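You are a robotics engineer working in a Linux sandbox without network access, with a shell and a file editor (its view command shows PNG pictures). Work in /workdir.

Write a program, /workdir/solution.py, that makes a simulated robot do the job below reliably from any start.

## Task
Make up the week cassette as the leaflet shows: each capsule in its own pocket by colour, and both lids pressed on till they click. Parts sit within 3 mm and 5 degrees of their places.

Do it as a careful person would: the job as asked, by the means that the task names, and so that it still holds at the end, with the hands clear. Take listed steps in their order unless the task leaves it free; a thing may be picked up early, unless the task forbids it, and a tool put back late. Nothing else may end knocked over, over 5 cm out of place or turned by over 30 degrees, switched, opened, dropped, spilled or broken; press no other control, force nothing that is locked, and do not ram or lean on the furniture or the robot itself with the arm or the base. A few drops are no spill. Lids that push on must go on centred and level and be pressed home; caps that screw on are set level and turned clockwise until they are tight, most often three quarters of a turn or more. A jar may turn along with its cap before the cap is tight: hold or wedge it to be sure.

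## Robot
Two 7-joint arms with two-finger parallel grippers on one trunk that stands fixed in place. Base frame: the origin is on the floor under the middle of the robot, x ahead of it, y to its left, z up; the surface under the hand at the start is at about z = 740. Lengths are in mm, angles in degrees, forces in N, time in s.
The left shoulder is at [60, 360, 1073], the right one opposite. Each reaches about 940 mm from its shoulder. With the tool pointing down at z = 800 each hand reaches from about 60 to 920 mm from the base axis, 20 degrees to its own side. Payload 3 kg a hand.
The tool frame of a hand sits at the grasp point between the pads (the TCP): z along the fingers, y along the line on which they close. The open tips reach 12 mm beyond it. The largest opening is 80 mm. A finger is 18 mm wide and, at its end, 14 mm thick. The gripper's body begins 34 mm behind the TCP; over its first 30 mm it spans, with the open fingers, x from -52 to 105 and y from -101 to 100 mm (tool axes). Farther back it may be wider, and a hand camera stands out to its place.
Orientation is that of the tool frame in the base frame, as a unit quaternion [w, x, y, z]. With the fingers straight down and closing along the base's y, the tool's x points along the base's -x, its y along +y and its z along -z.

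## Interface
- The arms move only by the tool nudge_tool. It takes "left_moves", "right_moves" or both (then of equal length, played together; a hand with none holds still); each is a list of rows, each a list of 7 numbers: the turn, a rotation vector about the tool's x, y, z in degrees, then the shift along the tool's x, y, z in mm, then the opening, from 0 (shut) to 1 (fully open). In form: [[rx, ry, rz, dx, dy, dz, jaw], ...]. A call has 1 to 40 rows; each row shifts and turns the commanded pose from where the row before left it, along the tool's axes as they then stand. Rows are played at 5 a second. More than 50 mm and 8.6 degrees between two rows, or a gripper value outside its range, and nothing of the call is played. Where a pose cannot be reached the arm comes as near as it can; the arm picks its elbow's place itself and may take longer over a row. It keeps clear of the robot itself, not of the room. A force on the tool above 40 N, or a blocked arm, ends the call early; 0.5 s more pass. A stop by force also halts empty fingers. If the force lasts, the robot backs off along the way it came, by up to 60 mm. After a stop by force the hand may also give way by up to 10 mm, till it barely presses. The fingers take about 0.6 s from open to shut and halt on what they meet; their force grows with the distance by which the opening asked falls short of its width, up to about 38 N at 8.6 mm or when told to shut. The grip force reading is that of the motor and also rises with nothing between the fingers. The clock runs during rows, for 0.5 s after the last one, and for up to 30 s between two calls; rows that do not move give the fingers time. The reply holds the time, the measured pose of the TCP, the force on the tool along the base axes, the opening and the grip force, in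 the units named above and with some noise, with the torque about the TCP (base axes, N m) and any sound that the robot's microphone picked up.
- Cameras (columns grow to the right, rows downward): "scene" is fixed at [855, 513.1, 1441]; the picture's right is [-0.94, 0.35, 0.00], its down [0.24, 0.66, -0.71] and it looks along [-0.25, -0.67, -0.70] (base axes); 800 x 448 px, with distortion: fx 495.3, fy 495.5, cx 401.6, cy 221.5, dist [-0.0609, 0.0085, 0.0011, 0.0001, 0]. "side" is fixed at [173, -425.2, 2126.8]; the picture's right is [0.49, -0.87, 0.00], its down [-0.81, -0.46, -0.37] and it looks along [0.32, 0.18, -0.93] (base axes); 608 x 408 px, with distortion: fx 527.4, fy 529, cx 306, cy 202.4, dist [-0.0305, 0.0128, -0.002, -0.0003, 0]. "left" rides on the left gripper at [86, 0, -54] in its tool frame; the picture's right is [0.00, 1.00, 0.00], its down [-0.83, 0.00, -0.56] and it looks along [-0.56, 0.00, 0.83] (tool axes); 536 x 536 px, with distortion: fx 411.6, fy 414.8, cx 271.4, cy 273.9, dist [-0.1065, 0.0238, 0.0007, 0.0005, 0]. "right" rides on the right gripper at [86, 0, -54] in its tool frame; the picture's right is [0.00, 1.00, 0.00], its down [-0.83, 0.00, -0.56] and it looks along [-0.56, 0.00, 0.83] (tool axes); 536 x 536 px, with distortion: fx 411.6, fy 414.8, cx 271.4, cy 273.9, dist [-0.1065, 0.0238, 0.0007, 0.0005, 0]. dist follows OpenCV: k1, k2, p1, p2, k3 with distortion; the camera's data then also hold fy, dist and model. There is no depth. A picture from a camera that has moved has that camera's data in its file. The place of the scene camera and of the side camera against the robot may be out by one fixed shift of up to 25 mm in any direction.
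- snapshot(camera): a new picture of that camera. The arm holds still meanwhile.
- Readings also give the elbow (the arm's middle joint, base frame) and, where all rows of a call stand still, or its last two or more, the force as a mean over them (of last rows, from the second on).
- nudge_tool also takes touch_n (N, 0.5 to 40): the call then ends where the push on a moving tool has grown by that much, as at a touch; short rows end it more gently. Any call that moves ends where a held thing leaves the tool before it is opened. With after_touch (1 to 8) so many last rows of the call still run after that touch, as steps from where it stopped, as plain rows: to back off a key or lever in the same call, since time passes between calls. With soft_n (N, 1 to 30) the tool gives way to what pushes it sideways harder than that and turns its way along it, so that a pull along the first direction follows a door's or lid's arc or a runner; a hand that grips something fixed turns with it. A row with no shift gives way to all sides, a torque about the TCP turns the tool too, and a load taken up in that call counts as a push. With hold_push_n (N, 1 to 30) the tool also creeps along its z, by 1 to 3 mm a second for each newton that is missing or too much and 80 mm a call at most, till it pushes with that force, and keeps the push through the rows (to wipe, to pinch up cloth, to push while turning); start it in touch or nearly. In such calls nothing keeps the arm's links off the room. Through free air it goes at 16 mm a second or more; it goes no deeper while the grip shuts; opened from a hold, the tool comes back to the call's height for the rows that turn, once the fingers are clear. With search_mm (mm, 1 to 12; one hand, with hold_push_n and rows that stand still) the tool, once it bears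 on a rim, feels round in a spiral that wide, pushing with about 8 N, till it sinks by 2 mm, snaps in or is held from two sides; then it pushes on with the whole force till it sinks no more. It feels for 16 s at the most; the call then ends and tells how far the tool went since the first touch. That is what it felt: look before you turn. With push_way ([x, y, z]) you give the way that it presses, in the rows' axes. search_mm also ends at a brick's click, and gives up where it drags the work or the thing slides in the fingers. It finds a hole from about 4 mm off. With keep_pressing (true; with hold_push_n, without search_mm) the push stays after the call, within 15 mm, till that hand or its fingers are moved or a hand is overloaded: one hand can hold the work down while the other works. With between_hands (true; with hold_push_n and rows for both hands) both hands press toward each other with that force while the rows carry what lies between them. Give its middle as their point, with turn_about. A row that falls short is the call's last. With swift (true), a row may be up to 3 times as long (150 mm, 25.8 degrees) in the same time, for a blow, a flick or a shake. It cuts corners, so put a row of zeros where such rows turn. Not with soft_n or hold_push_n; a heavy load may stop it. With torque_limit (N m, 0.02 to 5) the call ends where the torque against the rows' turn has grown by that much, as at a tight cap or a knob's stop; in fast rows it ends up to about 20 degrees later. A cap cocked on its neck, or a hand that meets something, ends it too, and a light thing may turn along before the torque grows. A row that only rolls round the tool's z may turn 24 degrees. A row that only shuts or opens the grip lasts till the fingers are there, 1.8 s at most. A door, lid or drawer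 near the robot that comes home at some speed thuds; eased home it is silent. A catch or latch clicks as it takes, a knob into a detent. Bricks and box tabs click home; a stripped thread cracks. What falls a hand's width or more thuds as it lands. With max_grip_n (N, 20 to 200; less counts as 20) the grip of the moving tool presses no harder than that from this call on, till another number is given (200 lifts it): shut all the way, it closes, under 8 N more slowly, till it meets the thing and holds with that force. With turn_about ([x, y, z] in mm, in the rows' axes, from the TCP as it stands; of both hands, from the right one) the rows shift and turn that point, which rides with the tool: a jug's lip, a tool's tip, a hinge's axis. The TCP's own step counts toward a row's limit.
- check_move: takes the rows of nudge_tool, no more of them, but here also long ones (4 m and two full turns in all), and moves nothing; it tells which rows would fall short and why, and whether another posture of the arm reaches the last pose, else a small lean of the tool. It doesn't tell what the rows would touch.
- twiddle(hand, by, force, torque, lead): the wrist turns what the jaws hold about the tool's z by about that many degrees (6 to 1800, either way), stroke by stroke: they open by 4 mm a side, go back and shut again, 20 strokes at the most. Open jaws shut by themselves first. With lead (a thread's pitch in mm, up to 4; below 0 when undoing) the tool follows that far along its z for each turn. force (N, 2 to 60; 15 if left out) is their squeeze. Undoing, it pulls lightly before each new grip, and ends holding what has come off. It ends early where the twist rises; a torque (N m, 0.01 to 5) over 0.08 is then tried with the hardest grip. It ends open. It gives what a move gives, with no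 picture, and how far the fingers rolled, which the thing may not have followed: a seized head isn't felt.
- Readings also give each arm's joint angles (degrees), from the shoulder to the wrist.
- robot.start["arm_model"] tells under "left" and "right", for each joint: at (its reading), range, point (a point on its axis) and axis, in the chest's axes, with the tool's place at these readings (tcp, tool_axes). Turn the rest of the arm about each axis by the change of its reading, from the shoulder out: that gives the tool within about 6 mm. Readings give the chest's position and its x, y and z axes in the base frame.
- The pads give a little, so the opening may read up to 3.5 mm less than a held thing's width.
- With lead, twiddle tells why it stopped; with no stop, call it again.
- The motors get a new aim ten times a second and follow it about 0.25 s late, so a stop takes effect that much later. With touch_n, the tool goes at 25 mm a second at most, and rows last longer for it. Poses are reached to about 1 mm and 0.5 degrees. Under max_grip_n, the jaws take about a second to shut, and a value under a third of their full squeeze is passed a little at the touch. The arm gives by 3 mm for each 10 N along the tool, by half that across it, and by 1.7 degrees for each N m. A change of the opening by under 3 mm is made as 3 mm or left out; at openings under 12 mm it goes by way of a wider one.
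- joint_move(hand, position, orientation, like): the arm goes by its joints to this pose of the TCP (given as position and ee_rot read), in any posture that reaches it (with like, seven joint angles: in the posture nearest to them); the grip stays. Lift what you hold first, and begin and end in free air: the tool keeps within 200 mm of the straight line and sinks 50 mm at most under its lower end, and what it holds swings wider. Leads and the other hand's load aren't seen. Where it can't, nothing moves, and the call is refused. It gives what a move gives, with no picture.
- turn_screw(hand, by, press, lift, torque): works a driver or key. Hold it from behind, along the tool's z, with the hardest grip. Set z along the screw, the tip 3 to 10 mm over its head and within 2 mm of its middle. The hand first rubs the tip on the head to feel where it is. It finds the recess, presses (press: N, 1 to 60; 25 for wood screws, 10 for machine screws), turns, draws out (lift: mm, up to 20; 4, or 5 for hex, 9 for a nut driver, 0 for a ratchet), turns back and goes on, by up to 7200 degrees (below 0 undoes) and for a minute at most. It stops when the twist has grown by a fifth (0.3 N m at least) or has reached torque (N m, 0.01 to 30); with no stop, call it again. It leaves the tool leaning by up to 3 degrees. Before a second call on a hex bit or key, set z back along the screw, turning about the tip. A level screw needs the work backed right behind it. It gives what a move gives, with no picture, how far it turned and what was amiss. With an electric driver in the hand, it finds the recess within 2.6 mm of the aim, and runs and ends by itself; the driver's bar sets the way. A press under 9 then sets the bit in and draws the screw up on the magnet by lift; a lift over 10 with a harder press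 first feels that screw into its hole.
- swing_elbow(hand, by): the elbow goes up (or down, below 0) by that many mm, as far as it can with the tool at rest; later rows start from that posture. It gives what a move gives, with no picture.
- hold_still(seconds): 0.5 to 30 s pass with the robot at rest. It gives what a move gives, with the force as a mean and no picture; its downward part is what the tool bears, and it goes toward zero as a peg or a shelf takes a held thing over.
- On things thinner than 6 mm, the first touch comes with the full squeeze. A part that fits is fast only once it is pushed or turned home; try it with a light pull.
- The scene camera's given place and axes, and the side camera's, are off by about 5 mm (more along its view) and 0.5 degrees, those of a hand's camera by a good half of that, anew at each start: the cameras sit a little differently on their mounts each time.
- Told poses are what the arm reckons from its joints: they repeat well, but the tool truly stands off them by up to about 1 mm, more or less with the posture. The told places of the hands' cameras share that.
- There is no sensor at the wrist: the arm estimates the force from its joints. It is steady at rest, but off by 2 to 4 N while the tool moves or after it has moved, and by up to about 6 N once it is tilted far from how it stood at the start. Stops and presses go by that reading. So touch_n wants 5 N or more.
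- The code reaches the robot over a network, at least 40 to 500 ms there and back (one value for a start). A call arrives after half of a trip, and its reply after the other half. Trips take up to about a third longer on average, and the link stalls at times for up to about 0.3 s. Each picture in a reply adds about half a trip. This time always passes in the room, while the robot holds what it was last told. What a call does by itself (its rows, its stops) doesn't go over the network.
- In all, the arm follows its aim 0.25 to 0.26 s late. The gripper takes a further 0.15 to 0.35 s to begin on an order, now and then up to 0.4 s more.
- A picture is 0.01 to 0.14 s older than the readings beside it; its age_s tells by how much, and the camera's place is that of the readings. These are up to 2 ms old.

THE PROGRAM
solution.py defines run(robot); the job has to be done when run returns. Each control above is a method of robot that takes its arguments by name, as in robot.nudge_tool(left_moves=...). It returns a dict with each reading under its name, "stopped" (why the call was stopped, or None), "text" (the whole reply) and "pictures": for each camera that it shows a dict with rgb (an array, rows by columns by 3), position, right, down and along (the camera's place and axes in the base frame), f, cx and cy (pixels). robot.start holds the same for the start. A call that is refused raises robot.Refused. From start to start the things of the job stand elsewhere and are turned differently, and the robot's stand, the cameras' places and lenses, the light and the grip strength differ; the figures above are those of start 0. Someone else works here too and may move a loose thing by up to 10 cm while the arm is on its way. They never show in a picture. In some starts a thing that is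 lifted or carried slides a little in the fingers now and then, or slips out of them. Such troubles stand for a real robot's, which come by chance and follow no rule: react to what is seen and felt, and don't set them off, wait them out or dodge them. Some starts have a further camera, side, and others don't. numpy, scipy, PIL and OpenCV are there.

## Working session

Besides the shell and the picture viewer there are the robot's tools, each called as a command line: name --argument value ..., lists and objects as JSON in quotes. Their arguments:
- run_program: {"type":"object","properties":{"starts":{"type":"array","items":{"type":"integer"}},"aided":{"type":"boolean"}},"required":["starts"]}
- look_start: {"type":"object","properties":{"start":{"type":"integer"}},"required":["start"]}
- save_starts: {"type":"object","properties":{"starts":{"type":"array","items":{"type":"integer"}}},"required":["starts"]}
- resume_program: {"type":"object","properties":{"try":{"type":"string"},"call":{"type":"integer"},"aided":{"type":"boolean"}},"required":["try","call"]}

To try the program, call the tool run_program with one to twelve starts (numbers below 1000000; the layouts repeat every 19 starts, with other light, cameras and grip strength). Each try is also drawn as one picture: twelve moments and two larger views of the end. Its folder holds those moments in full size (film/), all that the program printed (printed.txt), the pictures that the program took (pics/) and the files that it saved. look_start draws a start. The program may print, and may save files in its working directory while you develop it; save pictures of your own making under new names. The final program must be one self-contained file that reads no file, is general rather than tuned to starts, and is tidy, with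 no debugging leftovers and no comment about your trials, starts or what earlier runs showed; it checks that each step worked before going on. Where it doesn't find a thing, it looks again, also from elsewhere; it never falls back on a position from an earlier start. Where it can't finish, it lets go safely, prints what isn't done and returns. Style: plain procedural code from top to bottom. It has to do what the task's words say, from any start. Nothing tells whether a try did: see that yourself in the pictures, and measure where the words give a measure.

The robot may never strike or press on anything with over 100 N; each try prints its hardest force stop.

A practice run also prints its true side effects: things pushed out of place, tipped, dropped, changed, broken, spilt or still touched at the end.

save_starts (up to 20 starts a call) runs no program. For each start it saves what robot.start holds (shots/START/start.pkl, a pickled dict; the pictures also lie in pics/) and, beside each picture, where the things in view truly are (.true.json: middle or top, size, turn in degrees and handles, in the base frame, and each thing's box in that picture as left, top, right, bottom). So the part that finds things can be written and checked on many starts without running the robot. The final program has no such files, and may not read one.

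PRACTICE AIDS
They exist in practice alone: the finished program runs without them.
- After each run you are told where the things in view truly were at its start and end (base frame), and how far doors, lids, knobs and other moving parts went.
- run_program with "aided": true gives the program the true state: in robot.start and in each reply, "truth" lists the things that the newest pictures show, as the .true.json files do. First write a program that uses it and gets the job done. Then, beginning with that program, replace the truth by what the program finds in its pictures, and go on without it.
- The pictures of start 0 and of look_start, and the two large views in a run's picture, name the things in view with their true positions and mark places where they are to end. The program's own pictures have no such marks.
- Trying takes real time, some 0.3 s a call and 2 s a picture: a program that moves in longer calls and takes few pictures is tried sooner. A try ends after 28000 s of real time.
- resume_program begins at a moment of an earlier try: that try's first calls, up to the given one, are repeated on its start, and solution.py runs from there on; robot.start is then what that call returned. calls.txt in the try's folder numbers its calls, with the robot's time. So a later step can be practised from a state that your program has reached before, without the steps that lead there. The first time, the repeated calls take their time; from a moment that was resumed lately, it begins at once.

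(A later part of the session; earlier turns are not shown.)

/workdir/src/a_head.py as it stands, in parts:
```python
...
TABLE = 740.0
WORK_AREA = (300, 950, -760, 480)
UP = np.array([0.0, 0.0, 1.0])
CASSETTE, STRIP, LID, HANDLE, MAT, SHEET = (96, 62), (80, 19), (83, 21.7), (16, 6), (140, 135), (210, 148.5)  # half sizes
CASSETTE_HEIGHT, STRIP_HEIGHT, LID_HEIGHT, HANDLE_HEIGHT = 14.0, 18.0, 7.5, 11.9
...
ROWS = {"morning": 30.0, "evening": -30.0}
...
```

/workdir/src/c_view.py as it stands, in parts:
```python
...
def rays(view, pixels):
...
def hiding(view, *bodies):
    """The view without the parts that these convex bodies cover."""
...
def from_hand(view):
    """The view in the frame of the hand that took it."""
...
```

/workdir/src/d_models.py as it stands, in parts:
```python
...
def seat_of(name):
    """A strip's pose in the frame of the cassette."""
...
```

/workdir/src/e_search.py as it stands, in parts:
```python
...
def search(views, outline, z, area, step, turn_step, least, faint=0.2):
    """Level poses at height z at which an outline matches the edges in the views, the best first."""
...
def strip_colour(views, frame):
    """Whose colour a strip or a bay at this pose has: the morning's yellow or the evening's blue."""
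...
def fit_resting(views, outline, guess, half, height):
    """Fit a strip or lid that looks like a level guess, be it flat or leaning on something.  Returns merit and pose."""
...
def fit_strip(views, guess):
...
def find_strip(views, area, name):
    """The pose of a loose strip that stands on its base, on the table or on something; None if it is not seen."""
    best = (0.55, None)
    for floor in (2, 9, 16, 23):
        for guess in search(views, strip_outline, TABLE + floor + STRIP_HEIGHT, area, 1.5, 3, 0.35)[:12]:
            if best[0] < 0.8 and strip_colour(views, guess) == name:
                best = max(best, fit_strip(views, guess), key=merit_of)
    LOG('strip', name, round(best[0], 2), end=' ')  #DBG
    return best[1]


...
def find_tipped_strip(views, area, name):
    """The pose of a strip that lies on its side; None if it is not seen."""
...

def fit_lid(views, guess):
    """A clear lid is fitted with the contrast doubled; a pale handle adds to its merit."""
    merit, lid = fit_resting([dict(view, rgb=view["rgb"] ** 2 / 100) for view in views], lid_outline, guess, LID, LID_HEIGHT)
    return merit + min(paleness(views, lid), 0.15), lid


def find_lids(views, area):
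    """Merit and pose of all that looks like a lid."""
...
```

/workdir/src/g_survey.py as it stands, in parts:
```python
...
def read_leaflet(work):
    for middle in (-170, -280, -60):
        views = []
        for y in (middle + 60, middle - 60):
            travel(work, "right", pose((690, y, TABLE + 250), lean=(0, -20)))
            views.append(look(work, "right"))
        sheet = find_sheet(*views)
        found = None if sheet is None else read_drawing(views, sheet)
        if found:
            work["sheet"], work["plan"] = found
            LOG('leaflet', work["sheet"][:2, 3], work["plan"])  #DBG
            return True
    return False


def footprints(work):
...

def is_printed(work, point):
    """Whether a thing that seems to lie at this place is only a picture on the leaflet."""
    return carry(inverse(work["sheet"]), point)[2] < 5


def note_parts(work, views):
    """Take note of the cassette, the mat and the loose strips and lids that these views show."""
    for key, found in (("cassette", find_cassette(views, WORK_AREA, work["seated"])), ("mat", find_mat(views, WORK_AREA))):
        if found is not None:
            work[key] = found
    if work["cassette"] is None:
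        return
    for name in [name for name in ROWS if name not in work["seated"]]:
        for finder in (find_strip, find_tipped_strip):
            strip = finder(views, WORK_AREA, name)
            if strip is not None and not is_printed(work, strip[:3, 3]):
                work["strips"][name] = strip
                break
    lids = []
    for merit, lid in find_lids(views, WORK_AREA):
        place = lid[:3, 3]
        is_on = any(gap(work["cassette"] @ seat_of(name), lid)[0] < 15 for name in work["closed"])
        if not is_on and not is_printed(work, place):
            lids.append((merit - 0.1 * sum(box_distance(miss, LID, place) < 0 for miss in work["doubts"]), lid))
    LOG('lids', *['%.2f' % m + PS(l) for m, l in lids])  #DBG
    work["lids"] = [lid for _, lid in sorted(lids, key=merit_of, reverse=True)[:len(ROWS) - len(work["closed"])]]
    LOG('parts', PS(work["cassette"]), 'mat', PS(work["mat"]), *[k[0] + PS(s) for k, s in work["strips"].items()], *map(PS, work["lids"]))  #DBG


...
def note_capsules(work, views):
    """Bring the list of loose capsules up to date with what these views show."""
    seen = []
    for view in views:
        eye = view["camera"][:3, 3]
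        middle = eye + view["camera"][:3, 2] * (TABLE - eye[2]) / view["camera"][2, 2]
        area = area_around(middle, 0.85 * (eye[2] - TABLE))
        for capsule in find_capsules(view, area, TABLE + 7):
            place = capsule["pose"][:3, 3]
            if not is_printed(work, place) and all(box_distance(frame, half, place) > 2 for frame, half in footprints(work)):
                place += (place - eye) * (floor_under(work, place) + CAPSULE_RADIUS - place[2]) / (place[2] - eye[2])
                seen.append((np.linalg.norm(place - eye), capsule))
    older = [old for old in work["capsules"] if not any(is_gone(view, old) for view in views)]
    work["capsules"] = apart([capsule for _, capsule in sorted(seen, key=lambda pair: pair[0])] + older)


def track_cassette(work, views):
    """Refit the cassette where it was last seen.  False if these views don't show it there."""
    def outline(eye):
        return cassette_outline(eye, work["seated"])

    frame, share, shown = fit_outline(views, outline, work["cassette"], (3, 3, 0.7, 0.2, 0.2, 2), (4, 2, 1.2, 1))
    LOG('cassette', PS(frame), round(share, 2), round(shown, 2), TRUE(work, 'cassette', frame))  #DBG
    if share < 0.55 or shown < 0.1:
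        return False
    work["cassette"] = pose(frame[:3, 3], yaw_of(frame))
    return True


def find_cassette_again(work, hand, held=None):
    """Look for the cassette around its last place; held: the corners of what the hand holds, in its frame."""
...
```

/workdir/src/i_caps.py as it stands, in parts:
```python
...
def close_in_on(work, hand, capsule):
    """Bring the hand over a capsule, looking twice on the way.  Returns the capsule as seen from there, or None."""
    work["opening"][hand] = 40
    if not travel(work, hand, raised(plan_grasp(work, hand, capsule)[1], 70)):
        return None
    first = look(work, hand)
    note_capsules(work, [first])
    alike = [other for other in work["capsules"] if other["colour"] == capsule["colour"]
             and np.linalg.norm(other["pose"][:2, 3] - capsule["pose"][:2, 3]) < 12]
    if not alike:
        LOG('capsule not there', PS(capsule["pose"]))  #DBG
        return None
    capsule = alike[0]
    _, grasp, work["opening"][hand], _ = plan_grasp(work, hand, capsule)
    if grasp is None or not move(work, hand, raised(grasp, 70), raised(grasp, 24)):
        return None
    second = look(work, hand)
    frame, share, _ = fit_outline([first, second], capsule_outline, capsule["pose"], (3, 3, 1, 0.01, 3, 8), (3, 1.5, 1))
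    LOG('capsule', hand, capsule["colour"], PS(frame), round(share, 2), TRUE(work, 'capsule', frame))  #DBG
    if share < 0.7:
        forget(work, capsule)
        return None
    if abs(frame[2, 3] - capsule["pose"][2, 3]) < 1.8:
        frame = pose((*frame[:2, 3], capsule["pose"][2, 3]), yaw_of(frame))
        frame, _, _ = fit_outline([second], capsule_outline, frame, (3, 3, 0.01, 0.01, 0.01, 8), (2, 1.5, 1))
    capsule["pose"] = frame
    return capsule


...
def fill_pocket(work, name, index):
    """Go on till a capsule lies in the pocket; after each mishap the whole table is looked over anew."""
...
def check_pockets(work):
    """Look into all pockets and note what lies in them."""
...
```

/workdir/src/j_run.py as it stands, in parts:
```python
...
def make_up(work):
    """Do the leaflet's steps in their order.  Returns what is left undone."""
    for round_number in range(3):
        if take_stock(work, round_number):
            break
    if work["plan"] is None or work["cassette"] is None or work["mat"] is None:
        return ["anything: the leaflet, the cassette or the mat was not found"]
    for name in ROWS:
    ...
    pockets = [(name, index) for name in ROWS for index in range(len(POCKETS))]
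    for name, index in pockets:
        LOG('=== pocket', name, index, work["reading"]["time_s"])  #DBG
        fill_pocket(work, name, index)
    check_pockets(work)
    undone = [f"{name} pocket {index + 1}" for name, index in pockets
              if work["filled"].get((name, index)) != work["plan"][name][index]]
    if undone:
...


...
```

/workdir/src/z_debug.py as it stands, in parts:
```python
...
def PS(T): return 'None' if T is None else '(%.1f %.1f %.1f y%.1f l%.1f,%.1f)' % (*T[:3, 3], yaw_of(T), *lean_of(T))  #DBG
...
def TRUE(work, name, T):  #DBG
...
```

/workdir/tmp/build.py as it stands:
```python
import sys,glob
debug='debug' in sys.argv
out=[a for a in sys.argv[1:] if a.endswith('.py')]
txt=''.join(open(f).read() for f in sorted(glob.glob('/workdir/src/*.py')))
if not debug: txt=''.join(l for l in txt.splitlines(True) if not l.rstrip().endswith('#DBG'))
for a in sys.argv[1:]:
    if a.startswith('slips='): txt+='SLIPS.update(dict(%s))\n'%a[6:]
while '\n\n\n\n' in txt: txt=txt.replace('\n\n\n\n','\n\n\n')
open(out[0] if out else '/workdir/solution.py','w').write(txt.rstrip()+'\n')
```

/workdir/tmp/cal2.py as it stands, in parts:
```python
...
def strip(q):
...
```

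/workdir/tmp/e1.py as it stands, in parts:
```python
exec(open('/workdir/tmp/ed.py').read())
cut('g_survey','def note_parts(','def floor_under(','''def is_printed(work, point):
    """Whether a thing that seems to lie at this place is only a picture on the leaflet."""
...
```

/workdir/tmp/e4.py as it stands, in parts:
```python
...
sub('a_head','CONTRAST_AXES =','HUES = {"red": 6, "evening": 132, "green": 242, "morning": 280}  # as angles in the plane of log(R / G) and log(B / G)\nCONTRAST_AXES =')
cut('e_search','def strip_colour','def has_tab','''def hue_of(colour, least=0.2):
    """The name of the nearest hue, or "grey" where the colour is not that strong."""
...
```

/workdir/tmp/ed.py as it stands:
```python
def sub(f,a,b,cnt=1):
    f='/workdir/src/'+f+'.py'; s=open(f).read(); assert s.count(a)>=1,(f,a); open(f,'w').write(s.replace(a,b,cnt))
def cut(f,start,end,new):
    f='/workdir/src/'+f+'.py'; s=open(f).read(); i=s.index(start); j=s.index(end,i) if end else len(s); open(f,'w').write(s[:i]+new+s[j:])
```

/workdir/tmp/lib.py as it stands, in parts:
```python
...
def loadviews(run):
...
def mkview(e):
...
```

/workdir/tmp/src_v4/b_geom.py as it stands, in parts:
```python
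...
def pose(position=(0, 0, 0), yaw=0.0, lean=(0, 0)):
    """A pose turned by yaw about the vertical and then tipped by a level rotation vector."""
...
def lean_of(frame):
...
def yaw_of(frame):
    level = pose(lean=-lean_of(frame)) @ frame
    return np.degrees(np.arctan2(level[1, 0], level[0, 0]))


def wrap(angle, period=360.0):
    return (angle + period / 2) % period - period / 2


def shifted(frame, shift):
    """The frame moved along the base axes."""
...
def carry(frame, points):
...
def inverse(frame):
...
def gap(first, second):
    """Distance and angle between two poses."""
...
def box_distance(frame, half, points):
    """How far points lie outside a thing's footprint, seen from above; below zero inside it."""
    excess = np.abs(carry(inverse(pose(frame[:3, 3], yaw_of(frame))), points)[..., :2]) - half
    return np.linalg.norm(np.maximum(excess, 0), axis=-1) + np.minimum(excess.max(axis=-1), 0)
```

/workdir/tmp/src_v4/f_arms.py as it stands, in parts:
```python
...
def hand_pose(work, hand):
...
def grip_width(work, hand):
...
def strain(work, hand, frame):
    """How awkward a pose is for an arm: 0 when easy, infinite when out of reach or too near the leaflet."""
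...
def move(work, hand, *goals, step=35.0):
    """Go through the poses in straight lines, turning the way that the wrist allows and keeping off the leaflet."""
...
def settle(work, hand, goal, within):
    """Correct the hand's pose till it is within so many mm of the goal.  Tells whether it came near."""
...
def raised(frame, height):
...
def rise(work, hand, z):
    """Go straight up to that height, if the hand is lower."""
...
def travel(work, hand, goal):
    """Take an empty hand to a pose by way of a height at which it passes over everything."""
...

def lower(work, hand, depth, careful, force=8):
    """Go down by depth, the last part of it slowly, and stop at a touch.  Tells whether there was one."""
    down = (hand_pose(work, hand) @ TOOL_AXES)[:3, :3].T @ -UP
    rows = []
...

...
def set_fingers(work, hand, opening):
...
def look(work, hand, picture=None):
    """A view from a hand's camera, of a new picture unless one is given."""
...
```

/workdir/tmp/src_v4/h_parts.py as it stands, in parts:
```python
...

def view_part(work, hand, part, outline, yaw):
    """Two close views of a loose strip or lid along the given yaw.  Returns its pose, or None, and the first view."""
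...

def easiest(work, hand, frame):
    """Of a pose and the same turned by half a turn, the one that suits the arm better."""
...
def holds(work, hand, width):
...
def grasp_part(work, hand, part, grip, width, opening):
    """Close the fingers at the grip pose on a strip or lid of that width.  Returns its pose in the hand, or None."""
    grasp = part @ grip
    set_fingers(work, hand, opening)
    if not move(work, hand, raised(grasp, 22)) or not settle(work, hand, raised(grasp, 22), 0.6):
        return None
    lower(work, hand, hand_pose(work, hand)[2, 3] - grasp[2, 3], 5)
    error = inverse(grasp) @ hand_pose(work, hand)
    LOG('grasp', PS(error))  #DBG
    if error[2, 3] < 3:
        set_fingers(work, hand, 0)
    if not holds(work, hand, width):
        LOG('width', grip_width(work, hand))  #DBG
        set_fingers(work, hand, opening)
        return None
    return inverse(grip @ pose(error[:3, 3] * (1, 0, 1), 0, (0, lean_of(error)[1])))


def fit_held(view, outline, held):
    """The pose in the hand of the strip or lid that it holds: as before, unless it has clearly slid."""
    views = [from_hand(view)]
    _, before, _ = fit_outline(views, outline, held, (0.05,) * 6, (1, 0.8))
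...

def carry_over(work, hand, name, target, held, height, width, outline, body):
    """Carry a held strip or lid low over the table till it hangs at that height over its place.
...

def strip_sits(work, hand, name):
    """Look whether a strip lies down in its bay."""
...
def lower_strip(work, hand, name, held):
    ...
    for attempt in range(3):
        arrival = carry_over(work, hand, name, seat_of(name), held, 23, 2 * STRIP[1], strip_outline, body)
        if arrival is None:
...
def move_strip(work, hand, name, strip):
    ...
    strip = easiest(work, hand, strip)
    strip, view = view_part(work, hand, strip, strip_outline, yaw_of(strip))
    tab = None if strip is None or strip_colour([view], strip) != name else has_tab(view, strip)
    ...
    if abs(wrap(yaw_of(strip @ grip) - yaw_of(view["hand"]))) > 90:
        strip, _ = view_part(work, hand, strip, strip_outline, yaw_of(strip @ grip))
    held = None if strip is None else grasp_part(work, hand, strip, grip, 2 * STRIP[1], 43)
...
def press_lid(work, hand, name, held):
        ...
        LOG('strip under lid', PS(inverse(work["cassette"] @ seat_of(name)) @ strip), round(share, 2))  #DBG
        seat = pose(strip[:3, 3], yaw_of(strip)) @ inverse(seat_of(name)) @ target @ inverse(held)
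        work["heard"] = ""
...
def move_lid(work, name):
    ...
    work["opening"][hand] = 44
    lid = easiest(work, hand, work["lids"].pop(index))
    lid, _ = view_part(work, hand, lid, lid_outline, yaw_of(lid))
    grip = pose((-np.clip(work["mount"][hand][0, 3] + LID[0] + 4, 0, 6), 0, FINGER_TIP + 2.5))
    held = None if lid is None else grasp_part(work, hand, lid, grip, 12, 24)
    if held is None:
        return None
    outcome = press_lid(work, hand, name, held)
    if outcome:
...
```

```bash
cd /workdir; cat > tmp/e2.py <<'EOF'
exec(open('/workdir/tmp/ed.py').read())
cut('h_parts','def view_part(','def easiest(','''def level(frame):
    return pose(frame[:3, 3], yaw_of(frame))


def view_part(work, hand, part, fit, yaw):
    """Two close views of a loose strip or lid along the given yaw.  Returns its pose, or None, and the first view."""
    stands = [pose(part[:3, 3], yaw) @ pose((-45, aside, 100)) for aside in (40, -40)]
    travel(work, hand, min(stands, key=lambda stand: strain(work, hand, stand) + gap(stand, hand_pose(work, hand))[0] / 100))
    views = [look(work, hand)]
    merit, part = max((fit(views, raised(level(part), height)) for height in (0, -9, 9)), key=merit_of)
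    LOG('part', PS(part), round(merit, 2), TRUE(work, 'strip', part))  #DBG
    if merit > 0.55:
        travel(work, hand, pose(part[:3, 3], yaw) @ pose((-12, 0, 45)))
        views.append(look(work, hand))
        merit, part = fit(views, level(part))
        LOG('part', PS(part), round(merit, 2), TRUE(work, 'strip', part))  #DBG
    return part if merit > 0.7 else None, views[0]


''')
cut('h_parts','    grasp = part @ grip\n    set_fingers','def fit_held(','''    grasp = part @ grip
    above = grasp @ pose(22 * UP)
    set_fingers(work, hand, opening)
    if not move(work, hand, above) or not settle(work, hand, above, 0.6):
        return None
    lower(work, hand, (inverse(grasp) @ hand_pose(work, hand))[2, 3], 5, way=-grasp[:3, 2])
    error = inverse(grasp) @ hand_pose(work, hand)
    LOG('grasp', PS(error))  #DBG
    if error[2, 3] < 4:
        set_fingers(work, hand, 0)
    if not holds(work, hand, width):
        LOG('width', grip_width(work, hand))  #DBG
        set_fingers(work, hand, opening)
        return None
    return inverse(grip @ pose(error[:3, 3] * (1, 0, 1), 0, (0, lean_of(error)[1])))


''')
cut('h_parts','def carry_over(','def strip_sits(','''def way_in(work, hand, goal):
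    """A way to a pose over a bay by an end of the cassette, since a part that slips over its side turns over."""
    here = hand_pose(work, hand)
    (x, y, z), (_, side, _) = carry(inverse(work["cassette"]), [goal[:3, 3], here[:3, 3]])
    if gap(here, goal)[0] < 70:
        return []
    options = []
    for end in (x + 125, x - 125):
        corners = carry(work["cassette"], [(end, np.clip(side, -95, 95), z), (end, y, z)])
        way = [shifted(goal, corner - goal[:3, 3]) for corner in corners]
        crowding = max(0, 120 - carry(inverse(work["sheet"]), corners)[:, 2].min())
        options.append((gap(here, way[0])[0] + 30 * crowding + sum(min(40 * strain(work, hand, frame), 500) for frame in way), way))
    return min(options, key=lambda option: option[0])[1]


def carry_over(work, hand, target, held, height, width, outline, body):
    """Carry a held strip or lid low over the table till it hangs at that height over its place.

    target is that place in the frame of the cassette, and body the corners of what the held thing hides.
    Returns its pose in the hand and the last view, or None if the thing or the cassette got lost.
    """
    for attempt in range(3):
        views = []
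        goal = raised(work["cassette"] @ target, height) @ inverse(held)
        rise(work, hand, goal[2, 3])
        here = hand_pose(work, hand)
        way = [pose(here[:3, 3], yaw_of(here), lean_of(goal))] + way_in(work, hand, goal)
        for back in (55, 10):
            if not move(work, hand, *way, goal @ pose((-back, 0, 0))) or not holds(work, hand, width):
                return None
            view, way = look(work, hand), []
            held = fit_held(view, outline, held)
            views.append(hiding(view, carry(view["hand"] @ held, body)))
        if track_cassette(work, views):
            return held, views[-1]
        if not find_cassette_again(work, hand, carry(held, body)):
            break
    return None


''')
sub('h_parts','carry_over(work, hand, name, seat_of(name), held','carry_over(work, hand, seat_of(name), held')
sub('h_parts','carry_over(work, hand, name, target, held','carry_over(work, hand, target, held')
sub('h_parts','view_part(work, hand, strip, strip_outline, yaw_of(strip))','view_part(work, hand, strip, fit_strip, yaw_of(strip))')
sub('h_parts','view_part(work, hand, strip, strip_outline, yaw_of(strip @ grip))','view_part(work, hand, strip, fit_strip, yaw_of(strip @ grip))')
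sub('h_parts','''    lid = easiest(work, hand, work["lids"].pop(index))
    lid, _ = view_part(work, hand, lid, lid_outline, yaw_of(lid))
''','''    guess = easiest(work, hand, work["lids"].pop(index))
    lid, _ = view_part(work, hand, guess, fit_lid, yaw_of(guess))
''')
sub('h_parts','''grip, 12, 24)
    if held is None:
''','''grip, 12, 24)
    if held is None:
        work["doubts"].append(guess)
''')
sub('h_parts','seat = pose(strip[:3, 3], yaw_of(strip)) @','seat = level(strip) @')
cut('h_parts','def level(frame)','def view_part(','')
sub('b_geom','def wrap(','''def level(frame):
    return pose(frame[:3, 3], yaw_of(frame))


def wrap(''')
sub('b_geom','''    level = pose(lean=-lean_of(frame)) @ frame
    return np.degrees(np.arctan2(level[1, 0], level[0, 0]))''','''    upright = pose(lean=-lean_of(frame)) @ frame
    return np.degrees(np.arctan2(upright[1, 0], upright[0, 0]))''')
sub('b_geom','inverse(pose(frame[:3, 3], yaw_of(frame)))','inverse(level(frame))')
sub('g_survey','pose(frame[:3, 3], yaw_of(frame))','level(frame)',2)
sub('f_arms','def lower(work, hand, depth, careful, force=8):','def lower(work, hand, depth, careful, force=8, way=-UP):')
sub('f_arms','[:3, :3].T @ -UP','[:3, :3].T @ way')
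sub('j_run','''    for name, index in pockets:
        LOG('=== pocket', name, index, work["reading"]["time_s"])  #DBG
        fill_pocket(work, name, index)
    check_pockets(work)
''','''    for _ in range(2):
        for name, index in pockets:
            LOG('=== pocket', name, index, work["reading"]["time_s"])  #DBG
            fill_pocket(work, name, index)
        check_pockets(work)
        if len(work["filled"]) == len(pockets):
            break
''')
EOF
python3 tmp/e2.py; cat > tmp/h2.py <<'EOF'
exec(open('/workdir/tmp/lib.py').read())
import re
def LOG(*a,end='\n'): print(*a,end=end)
for run in ['016_start10','016_start11','016_start12','016_start13']:
    E=loadviews(run); txt=open(f'/workdir/runs/{run}/log.txt').read()
    for m in re.finditer(r'#(\d+) held (\(.*?\)) ([\d.]+) (\(.*?\)) ([\d.]+)',txt):
        e=E[int(m[1])]
        if e['width']>20: continue
        p=[float(x) for x in re.findall(r'-?[\d.]+',m[2])]; held=pose(p[:3],p[3],p[4:])
        v=mkview(e); print(run,m[1],m[3],m[5],end=' | '); fit_held(v,lid_outline,held)
        print('      stark',end=' '); fit_held(dict(v,rgb=v['rgb']**2/100),lid_outline,held)
EOF
python3 tmp/h2.py
```

```text
016_start10 95 0.96 0.96 | held (1.6 0.0 -15.6 y0.0 l0.0,-0.1) 0.89 (1.1 0.2 -15.4 y0.1 l0.1,0.2) 0.87
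      stark held (1.6 0.0 -15.6 y0.0 l0.0,-0.1) 0.95 (1.1 0.2 -15.5 y0.1 l0.1,0.0) 0.94
016_start10 107 0.83 0.93 | held (2.0 0.0 -14.9 y0.0 l0.0,0.3) 0.86 (1.2 -0.4 -15.1 y-0.2 l-0.2,0.1) 0.88
      stark held (2.0 0.0 -14.9 y0.0 l0.0,0.3) 0.95 (1.2 -0.4 -15.2 y-0.2 l-0.1,0.0) 0.95
016_start10 108 0.89 0.8 | held (2.0 0.0 -14.9 y0.0 l0.0,0.3) 0.88 (1.7 0.3 -14.8 y-0.4 l0.1,1.9) 0.79
      stark held (2.0 0.0 -14.9 y0.0 l0.0,0.3) 0.98 (1.6 0.1 -15.4 y0.2 l-0.1,0.0) 0.94
016_start10 109 0.82 0.79 | held (2.0 0.0 -14.9 y0.0 l0.0,0.3) 0.8 (2.6 -0.7 -15.5 y0.1 l-0.3,0.2) 0.78
      stark held (2.0 0.0 -14.9 y0.0 l0.0,0.3) 0.96 (2.6 -0.5 -15.4 y0.0 l-0.2,0.6) 0.96
016_start11 100 0.96 0.94 | held (0.4 0.0 -14.7 y0.0 l0.0,0.0) 0.88 (1.2 -0.1 -14.1 y0.1 l0.1,0.2) 0.87
      stark held (0.4 0.0 -14.7 y0.0 l0.0,0.0) 0.96 (1.2 -0.1 -14.5 y0.2 l0.2,0.6) 0.99
016_start11 101 0.97 0.9 | held (0.4 0.0 -14.7 y0.0 l0.0,0.0) 0.89 (0.1 0.1 -13.3 y-0.1 l-0.1,1.1) 0.87
      stark held (0.4 0.0 -14.7 y0.0 l0.0,0.0) 0.91 (0.2 -0.1 -14.3 y0.1 l-0.0,0.4) 0.91
016_start11 102 0.99 0.96 | held (0.4 0.0 -14.7 y0.0 l0.0,0.0) 0.91 (-1.0 -0.2 -13.6 y-0.2 l-0.0,0.4) 0.89
      stark held (0.4 0.0 -14.7 y0.0 l0.0,0.0) 0.94 (-0.2 -0.1 -14.0 y-0.1 l-0.0,0.5) 0.94
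016_start11 116 0.81 0.88 | held (0.9 0.0 -15.7 y0.0 l0.0,-0.1) 0.76 (2.0 -0.2 -14.6 y0.1 l0.0,-0.2) 0.85
      stark held (0.9 0.0 -15.7 y0.0 l0.0,-0.1) 0.83 (2.1 -0.0 -15.1 y0.3 l0.1,0.4) 1.0
016_start11 117 0.51 0.77 | held (0.9 0.0 -15.7 y0.0 l0.0,-0.1) 0.5 (4.8 -0.8 -17.3 y0.6 l-0.2,-1.8) 0.67
      stark held (0.9 0.0 -15.7 y0.0 l0.0,-0.1) 0.71 (4.8 -0.8 -17.5 y0.6 l-0.4,-2.1) 0.91
016_start11 118 0.78 0.89 | held (1.2 -1.1 -15.7 y0.2 l-0.5,-3.4) 0.75 (1.6 -0.8 -17.7 y0.6 l-0.5,-1.7) 0.87
      stark held (1.2 -1.1 -15.7 y0.2 l-0.5,-3.4) 0.79 (1.0 -1.5 -15.7 y0.0 l-0.7,-4.3) 0.8
016_start12 97 0.97 1.0 | held (0.2 0.0 -15.4 y0.0 l0.0,-0.1) 0.89 (-0.6 -0.2 -14.8 y0.1 l-0.0,-0.1) 0.91
      stark held (0.2 0.0 -15.4 y0.0 l0.0,-0.1) 0.98 (-0.6 -0.2 -14.8 y0.2 l-0.0,-0.2) 0.97
016_start12 98 0.72 0.75 | held (0.2 0.0 -15.4 y0.0 l0.0,-0.1) 0.71 (1.5 -0.1 -13.5 y1.1 l-0.2,-7.7) 0.76
      stark held (0.2 0.0 -15.4 y0.0 l0.0,-0.1) 0.89 (-0.4 -0.0 -15.1 y-0.1 l0.1,-2.0) 0.89
016_start12 99 0.96 0.9 | held (0.2 0.0 -15.4 y0.0 l0.0,-0.1) 0.93 (0.6 -0.3 -15.3 y0.9 l-0.2,2.1) 0.88
      stark held (0.2 0.0 -15.4 y0.0 l0.0,-0.1) 0.97 (0.6 -0.3 -15.2 y0.9 l-0.4,2.1) 0.98
016_start12 102 0.94 1.0 | held (-0.4 0.0 -15.1 y0.0 l0.0,-0.1) 0.87 (-0.9 -0.2 -14.1 y0.1 l0.1,-1.3) 0.91
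      stark held (-0.4 0.0 -15.1 y0.0 l0.0,-0.1) 0.89 (-0.9 -0.2 -14.1 y0.1 l0.1,-1.4) 0.95
016_start12 103 0.93 0.96 | held (-0.4 0.0 -15.1 y0.0 l0.0,-0.1) 0.87 (-0.7 -0.1 -14.4 y0.1 l0.1,-1.4) 0.89
      stark held (-0.4 0.0 -15.1 y0.0 l0.0,-0.1) 0.94 (-0.7 -0.1 -14.5 y0.1 l0.1,-1.3) 0.96
016_start12 104 0.94 0.94 | held (-0.4 0.0 -15.1 y0.0 l0.0,-0.1) 0.87 (-0.7 -0.0 -13.8 y0.1 l-0.1,-1.3) 0.94
      stark held (-0.4 0.0 -15.1 y0.0 l0.0,-0.1) 0.94 (-0.6 0.0 -14.2 y-0.6 l0.1,-3.8) 0.91
016_start13 100 0.97 0.86 | held (-0.2 0.0 -14.8 y0.0 l0.0,-0.1) 0.94 (-0.2 -0.0 -14.5 y0.0 l0.0,-0.3) 0.92
      stark held (-0.2 0.0 -14.8 y0.0 l0.0,-0.1) 1.0 (-0.2 0.1 -14.7 y0.1 l0.1,-0.1) 0.99
016_start13 101 0.81 0.76 | held (-0.2 0.0 -14.8 y0.0 l0.0,-0.1) 0.81 (-0.7 0.6 -14.0 y-0.4 l0.3,2.4) 0.79
      stark held (-0.2 0.0 -14.8 y0.0 l0.0,-0.1) 0.99 (-0.8 0.3 -13.9 y-0.5 l0.3,1.9) 0.93
016_start13 102 0.94 0.96 | held (-0.2 0.0 -14.8 y0.0 l0.0,-0.1) 0.91 (-0.7 0.2 -14.7 y0.0 l-0.1,-0.7) 0.86
      stark held (-0.2 0.0 -14.8 y0.0 l0.0,-0.1) 0.98 (-0.7 0.2 -14.8 y-0.0 l-0.1,-0.7) 0.93
016_start13 105 0.95 0.97 | held (-0.1 0.0 -14.9 y0.0 l0.0,-0.1) 0.88 (0.2 -0.2 -14.4 y-0.3 l-0.1,0.2) 0.94
      stark held (-0.1 0.0 -14.9 y0.0 l0.0,-0.1) 0.92 (0.2 -0.2 -14.4 y-0.3 l-0.1,0.1) 1.0
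016_start13 106 0.61 0.78 | held (-0.1 0.0 -14.9 y0.0 l0.0,-0.1) 0.59 (2.7 -1.0 -15.9 y0.7 l-0.4,-0.4) 0.77
      stark held (-0.1 0.0 -14.9 y0.0 l0.0,-0.1) 0.89 (-0.4 -0.5 -14.0 y0.2 l-0.3,1.5) 0.94
016_start13 107 0.78 0.82 | held (2.7 -1.1 -15.9 y0.7 l-0.4,-0.4) 0.77 (0.8 -0.8 -15.7 y0.3 l-0.2,-0.5) 0.85
      stark held (2.7 -1.1 -15.9 y0.7 l-0.4,-0.4) 0.94 (1.5 -0.8 -15.7 y0.3 l-0.2,-0.7) 0.98
016_start13 108 0.25 0.88 | held (2.7 -1.1 -15.9 y0.7 l-0.4,-0.4) 0.25 (0.5 -0.5 -12.7 y1.2 l-0.1,0.8) 0.85
      stark held (2.7 -1.1 -15.9 y0.7 l-0.4,-0.4) 0.65 (0.4 -0.6 -12.2 y0.9 l-0.4,-0.3) 0.96
016_start13 109 0.67 0.95 | held (0.4 -0.8 -12.0 y0.8 l-0.3,-0.4) 0.69 (-1.2 -0.6 -13.6 y-0.2 l-0.3,-0.3) 0.96
      stark held (0.4 -0.8 -12.0 y0.8 l-0.3,-0.4) 0.86 (-0.9 -0.4 -12.3 y0.2 l-0.0,-1.5) 0.97
```

```bash
cd /workdir; cat > tmp/e3.py <<'EOF'
exec(open('/workdir/tmp/ed.py').read())
sub('e_search','''def fit_lid(views, guess):
    """A clear lid is fitted with the contrast doubled; a pale handle adds to its merit."""
    merit, lid = fit_resting([dict(view, rgb=view["rgb"] ** 2 / 100) for view in views], lid_outline''','''def stark(views):
    """The views with their contrast doubled, which brings out the edges of a clear lid."""
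    return [dict(view, rgb=view["rgb"] ** 2 / 100) for view in views]


def fit_lid(views, guess):
    """Merit and pose of a lid; a pale handle adds to its merit."""
    merit, lid = fit_resting(stark(views), lid_outline''')
sub('h_parts','views = [from_hand(view)]','views = stark([from_hand(view)])')
EOF
python3 tmp/e3.py; cat > tmp/h2.py <<'EOF'
exec(open('/workdir/tmp/lib.py').read())
import re
def LOG(*a,end='\n'): print(*a,end=end)
for run in ['016_start10','016_start11','016_start12','016_start13']:
    E=loadviews(run); txt=open(f'/workdir/runs/{run}/log.txt').read()
    for m in re.finditer(r'#(\d+) held (\(.*?\)) ([\d.]+) (\(.*?\)) ([\d.]+)',txt):
        e=E[int(m[1])]
        if e['width']<20: continue
        p=[float(x) for x in re.findall(r'-?[\d.]+',m[2])]; held=pose(p[:3],p[3],p[4:])
        v=mkview(e); print(run,m[1],m[3],m[5],end=' | '); fit_held(v,strip_outline,held)
print()
E=loadviews('015_start21')
for r in ((22,31),(31,40)):
    V=[mkview(E[n]) for n in range(*r) if n in E]
    print([ (t['name'],t['centre'],t['yaw'],t['tilt']) for n in range(*r) if n in E for t in E[n]['truth'] if 'strip' in t['name']][-3:])
    for name in ROWS:
        t=time.time(); s=find_strip(V,WORK_AREA,name); print(name,PS(s),time.time()-t)
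        t=time.time(); s=find_tipped_strip(V,WORK_AREA,name); print(name,'tipped',PS(s),None if s is None else s[:3,2],time.time()-t)
EOF
python3 tmp/h2.py; grep -n "MISHAP\|FAKE" -A1 runs/015_start21/log.txt | cut -c1-250 | head
```

```text
016_start10 14 0.53 0.87 | held (0.0 -0.0 -4.0 y-180.0 l0.0,0.2) 0.76 (-0.2 0.0 -5.5 y180.0 l0.2,0.0) 0.97
016_start10 15 0.87 0.79 | held (-0.2 0.0 -5.4 y-180.0 l0.2,-0.0) 0.92 (-0.2 -0.0 -5.5 y179.9 l0.2,-0.0) 0.9
016_start10 19 0.87 0.85 | held (0.1 -0.0 -4.4 y-180.0 l0.0,0.1) 0.96 (-0.6 -0.0 -4.3 y-179.8 l-0.2,0.0) 0.91
016_start10 20 0.87 0.8 | held (0.1 -0.0 -4.4 y-180.0 l0.0,0.1) 0.95 (-1.9 0.4 -3.2 y179.6 l-0.1,1.0) 0.93
016_start11 14 0.92 0.92 | held (0.5 -0.0 -4.6 y-180.0 l0.0,0.1) 0.9 (1.5 -0.1 -4.7 y179.9 l0.1,-0.1) 0.93
016_start11 15 0.93 0.94 | held (0.5 -0.0 -4.6 y-180.0 l0.0,0.1) 0.93 (1.5 -0.1 -4.7 y179.9 l0.1,-0.1) 0.95
016_start11 19 0.94 0.94 | held (0.1 -0.0 -4.6 y-180.0 l-0.0,0.3) 0.95 (1.1 -0.2 -5.2 y179.8 l0.5,-0.1) 0.95
016_start11 20 0.94 0.95 | held (0.1 -0.0 -4.6 y-180.0 l-0.0,0.3) 0.95 (-0.8 0.2 -3.6 y179.4 l0.4,0.9) 0.95
016_start12 16 0.89 0.9 | held (0.9 0.0 -5.5 y0.0 l0.0,0.4) 0.97 (1.1 -0.0 -6.1 y0.0 l-0.1,0.1) 0.96
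016_start12 17 0.91 0.91 | held (0.9 0.0 -5.5 y0.0 l0.0,0.4) 0.98 (1.0 -0.1 -6.0 y-0.0 l-0.2,0.1) 0.98
016_start12 23 0.9 0.9 | held (0.3 0.0 -5.1 y0.0 l0.0,-0.4) 0.97 (0.2 -0.0 -5.4 y0.1 l0.2,-0.6) 0.98
016_start12 24 0.92 0.93 | held (0.3 0.0 -5.1 y0.0 l0.0,-0.4) 1.0 (-0.1 -0.3 -5.1 y0.0 l0.1,-0.3) 0.99
016_start13 14 0.98 0.99 | held (-0.0 -0.0 -5.0 y-180.0 l0.0,0.0) 0.96 (-0.4 -0.0 -5.2 y179.8 l0.1,-0.5) 0.98
016_start13 15 0.99 0.99 | held (-0.0 -0.0 -5.0 y-180.0 l0.0,0.0) 0.96 (-0.4 -0.1 -5.2 y179.8 l0.1,-0.4) 0.97
016_start13 30 0.95 0.95 | held (-0.1 -0.0 -4.7 y-180.0 l0.0,-0.3) 0.97 (0.2 -0.1 -5.1 y-180.0 l0.1,-0.5) 0.99
016_start13 31 0.97 0.97 | held (-0.1 -0.0 -4.7 y-180.0 l0.0,-0.3) 0.99 (-0.1 -0.0 -4.9 y-179.9 l0.1,-0.5) 0.99

[('evening strip', [609.0, -421.0, 763.0], -87.0, 90), ('morning strip', [708.0, -140.0, 755.0], -66.0, 0), ('evening strip', [609.0, -421.0, 763.0], -87.0, 90)]
strip morning 0.79 morning (708.8 -143.4 765.2 y114.4 l0.3,-0.5) 71.51938080787659
morning tipped None None 1.6632814407348633
strip evening 0.55 evening None 8.135428190231323
on side (610.2 -423.7 783.0 y92.9 l0.1,-0.8) 0.93 mottling [0.2] mottling [] evening tipped (601.5 -424.1 763.9 y92.8 l4.6,-90.7) [-1.   -0.05 -0.01] 1.714311122894287
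[('evening strip', [609.0, -421.0, 763.0], -87.0, 90), ('morning strip', [708.0, -140.0, 755.0], -66.0, 0), ('evening strip', [609.0, -421.0, 763.0], -87.0, 90)]
strip morning 0.77 morning (708.9 -143.4 764.9 y114.4 l0.3,-0.8) 60.20021677017212
morning tipped None None 1.6028783321380615
strip evening 0.62 evening (881.9 -248.2 772.0 y90.4 l1.1,-13.1) 13.38752293586731
on side (610.3 -424.2 782.5 y92.9 l0.1,-0.6) 0.87 mottling [0.09 0.2 ] mottling [] evening tipped (601.5 -424.6 763.4 y92.8 l4.6,-90.5) [-1.   -0.05 -0.01] 1.5832741260528564
```

```bash
cd /workdir; cat > tmp/e4.py <<'EOF'
exec(open('/workdir/tmp/ed.py').read())
cut('g_survey','def is_printed(','def note_parts(','''def without_sheet(work, view):
    """The view without the leaflet, whose pictures look like the things themselves."""
    camera = inverse(work["sheet"]) @ view["camera"]
    rows, columns = np.indices(view["free"].shape)
    ways = rays(dict(view, camera=camera), np.dstack([columns, rows]))
    hits = camera[:3, 3] - ways * camera[2, 3] / np.minimum(ways[:, 2:], -1e-6)
    clear = (np.abs(hits[:, 0]) > SHEET[0] + 10) | (hits[:, 1] < 0)
    return dict(view, free=view["free"] * clear.reshape(rows.shape))


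''')
sub('g_survey','''        for finder in (find_strip, find_tipped_strip):
            strip = finder(views, WORK_AREA, name)
            if strip is not None and not is_printed(work, strip[:3, 3]):
                work["strips"][name] = strip
                break
    lids = []
    for merit, lid in find_lids(views, WORK_AREA):
        place = lid[:3, 3]
        is_on = any(gap(work["cassette"] @ seat_of(name), lid)[0] < 15 for name in work["closed"])
        if not is_on and not is_printed(work, place):
            lids.append((merit - 0.1 * sum(box_distance(miss, LID, place) < 0 for miss in work["doubts"]), lid))
''','''        for finder in (find_strip, find_tipped_strip):
            strip = finder(views, WORK_AREA, name)
            if strip is not None:
                work["strips"][name] = strip
                break
    lids = [(merit - 0.1 * sum(box_distance(doubt, LID, lid[:3, 3]) < 0 for doubt in work["doubts"]), lid)
            for merit, lid in find_lids(views, WORK_AREA)
            if all(gap(work["cassette"] @ seat_of(name), lid)[0] > 15 for name in work["closed"])]
''')
sub('g_survey','if not is_printed(work, place) and all(','if all(')
sub('g_survey','''        return False
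    note_parts(work, views)''','''        return False
    views = [without_sheet(work, view) for view in views]
    note_parts(work, views)''')
sub('i_caps','note_capsules(work, [first])','note_capsules(work, [without_sheet(work, first)])')
sub('e_search','''        for guess in search(views, strip_outline, TABLE + floor + STRIP_HEIGHT, area, 1.5, 3, 0.35)[:12]:
            if best[0] < 0.8 and strip_colour(views, guess) == name:
                best = max(best, fit_strip(views, guess), key=merit_of)
''','''        guesses = search(views, strip_outline, TABLE + floor + STRIP_HEIGHT, area, 1.5, 3, 0.35)[:20]
        for guess in [guess for guess in guesses if strip_colour(views, guess) == name][:2]:
            if best[0] < 0.8:
                best = max(best, fit_strip(views, guess), key=merit_of)
''')
EOF
python3 tmp/e4.py; cat > tmp/h3.py <<'EOF'
exec(open('/workdir/tmp/lib.py').read())
def LOG(*a,end='\n'): pass
import re
for run in sys.argv[1:]:
    E=loadviews(run); txt=open(f'/workdir/runs/{run}/log.txt').read()
    for m in re.finditer(r'((?:\s+#\d+ ?(?:mount.*\n|leaflet.*\n)?)+)\s*parts',txt):
        ns=[int(x) for x in re.findall(r'#(\d+)',m[1])]
        ns=ns[:9] if ns[0]==1 else ns[-9:]
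        if len(ns)<9: continue
        st=E[ns[-1]]['state']; sheet=E[max(E)]['state']['sheet']
        work=dict(st,sheet=sheet,strips={},lids=[],doubts=[],closed=set(st['closed']),seated=set(st['seated']))
        t=time.time()
        V=[without_sheet(work,mkview(E[n])) for n in ns]
        note_parts(work,V)
        T={t_['name']:t_ for n in ns for t_ in E[n]['truth'] if 'strip' in t_['name']}
        out=[]
        for k in ROWS:
            if k in work['seated']: continue
            s=work['strips'].get(k); tr=T.get(k+' strip')
            out.append(k[0]+':'+('NONE' if s is None else 'noT' if tr is None else '%s t%d'%(np.round(carry(s,(0,0,-9))-tr['centre']).astype(int),tr['tilt'])))
        print(run,ns[0],*out,'lids',*[np.round(l[:3,3]).astype(int) for l in work['lids']],'%.0fs'%(time.time()-t),flush=True)
EOF
(timeout 570 python3 tmp/h3.py 017_start0 017_start1 017_start2 016_start10 > tmp/o1.txt 2>&1 &  timeout 570 python3 tmp/h3.py 017_start3 017_start4 017_start8 015_start21 > tmp/o2.txt 2>&1; wait); cat tmp/o1.txt tmp/o2.txt
```

```text
017_start0 1 m:[ 2 -5  0] t0 e:[ 1 -5  1] t0 lids [ 779 -462  753] [ 703 -480  755] 38s
017_start0 16 m:[-3 -3  2] t0 e:[ 0 -4  0] t3 lids [ 779 -462  753] [ 703 -480  755] 34s
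017_start1 1 m:[-2 -4  0] t0 e:[ 0 -4  0] t0 lids [ 781 -365  753] [ 712 -369  749] 30s
017_start1 19 e:[-4  1  0] t0 lids [ 780 -366  753] [ 712 -369  750] 22s
017_start2 1 m:[-1  3  1] t0 e:[ 0 -4  0] t0 lids [ 770 -426  755] [ 701 -424  753] 27s
017_start2 24 lids [ 770 -426  755] [ 701 -425  753] 16s
016_start10 1 m:[-1 -5  0] t0 e:[-2 -5  1] t0 lids [ 778 -449  752] [ 708 -454  751] 31s
016_start10 84 lids [ 612 -437  752] [ 778 -449  753] 13s
016_start10 96 lids [ 776 -449  756] [ 596 -313  754] 14s
016_start10 111 lids [ 596 -312  754] 16s
016_start10 121 lids [ 596 -313  754] 18s
016_start10 131 lids [ 596 -312  754] 18s
016_start10 142 lids [ 596 -312  753] 19s
016_start10 152 lids [ 595 -312  753] 17s
016_start10 162 lids [ 596 -312  754] 18s
016_start10 172 lids [ 596 -312  754] 18s
016_start10 182 lids [ 596 -312  754] 16s
017_start3 1 m:[0 3 1] t0 e:[ 0 -4  1] t0 lids [ 778 -509  753] [ 709 -507  751] 31s
017_start3 16 m:[3 2 1] t0 e:[ 2 -5  1] t13 lids [ 777 -509  754] [ 709 -507  751] 28s
017_start4 1 m:[-2 -4  0] t0 e:[-2 -4 -2] t0 lids [ 698 -376  750] [ 768 -378  751] 37s
017_start4 19 e:[-5  1  0] t10 lids [ 767 -378  753] [ 698 -376  750] 24s
017_start8 1 m:[-1 -4  1] t0 e:[-1 -4  0] t0 lids [ 755 -488  754] [ 695 -438  749] 33s
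017_start8 22 lids [ 757 -488  750] [ 695 -438  750] 18s
015_start21 1 m:[-1  3  1] t0 e:[ 1 -4  0] t0 lids [ 771 -426  754] [ 701 -425  754] 30s
```

```bash
cd /workdir; python3 tmp/build.py debug; python3 -m pyflakes solution.py 2>&1 | head; rm -rf tmp/src_v5; cp -r src tmp/src_v5
```

```text
python3.13: No module named pyflakes
```

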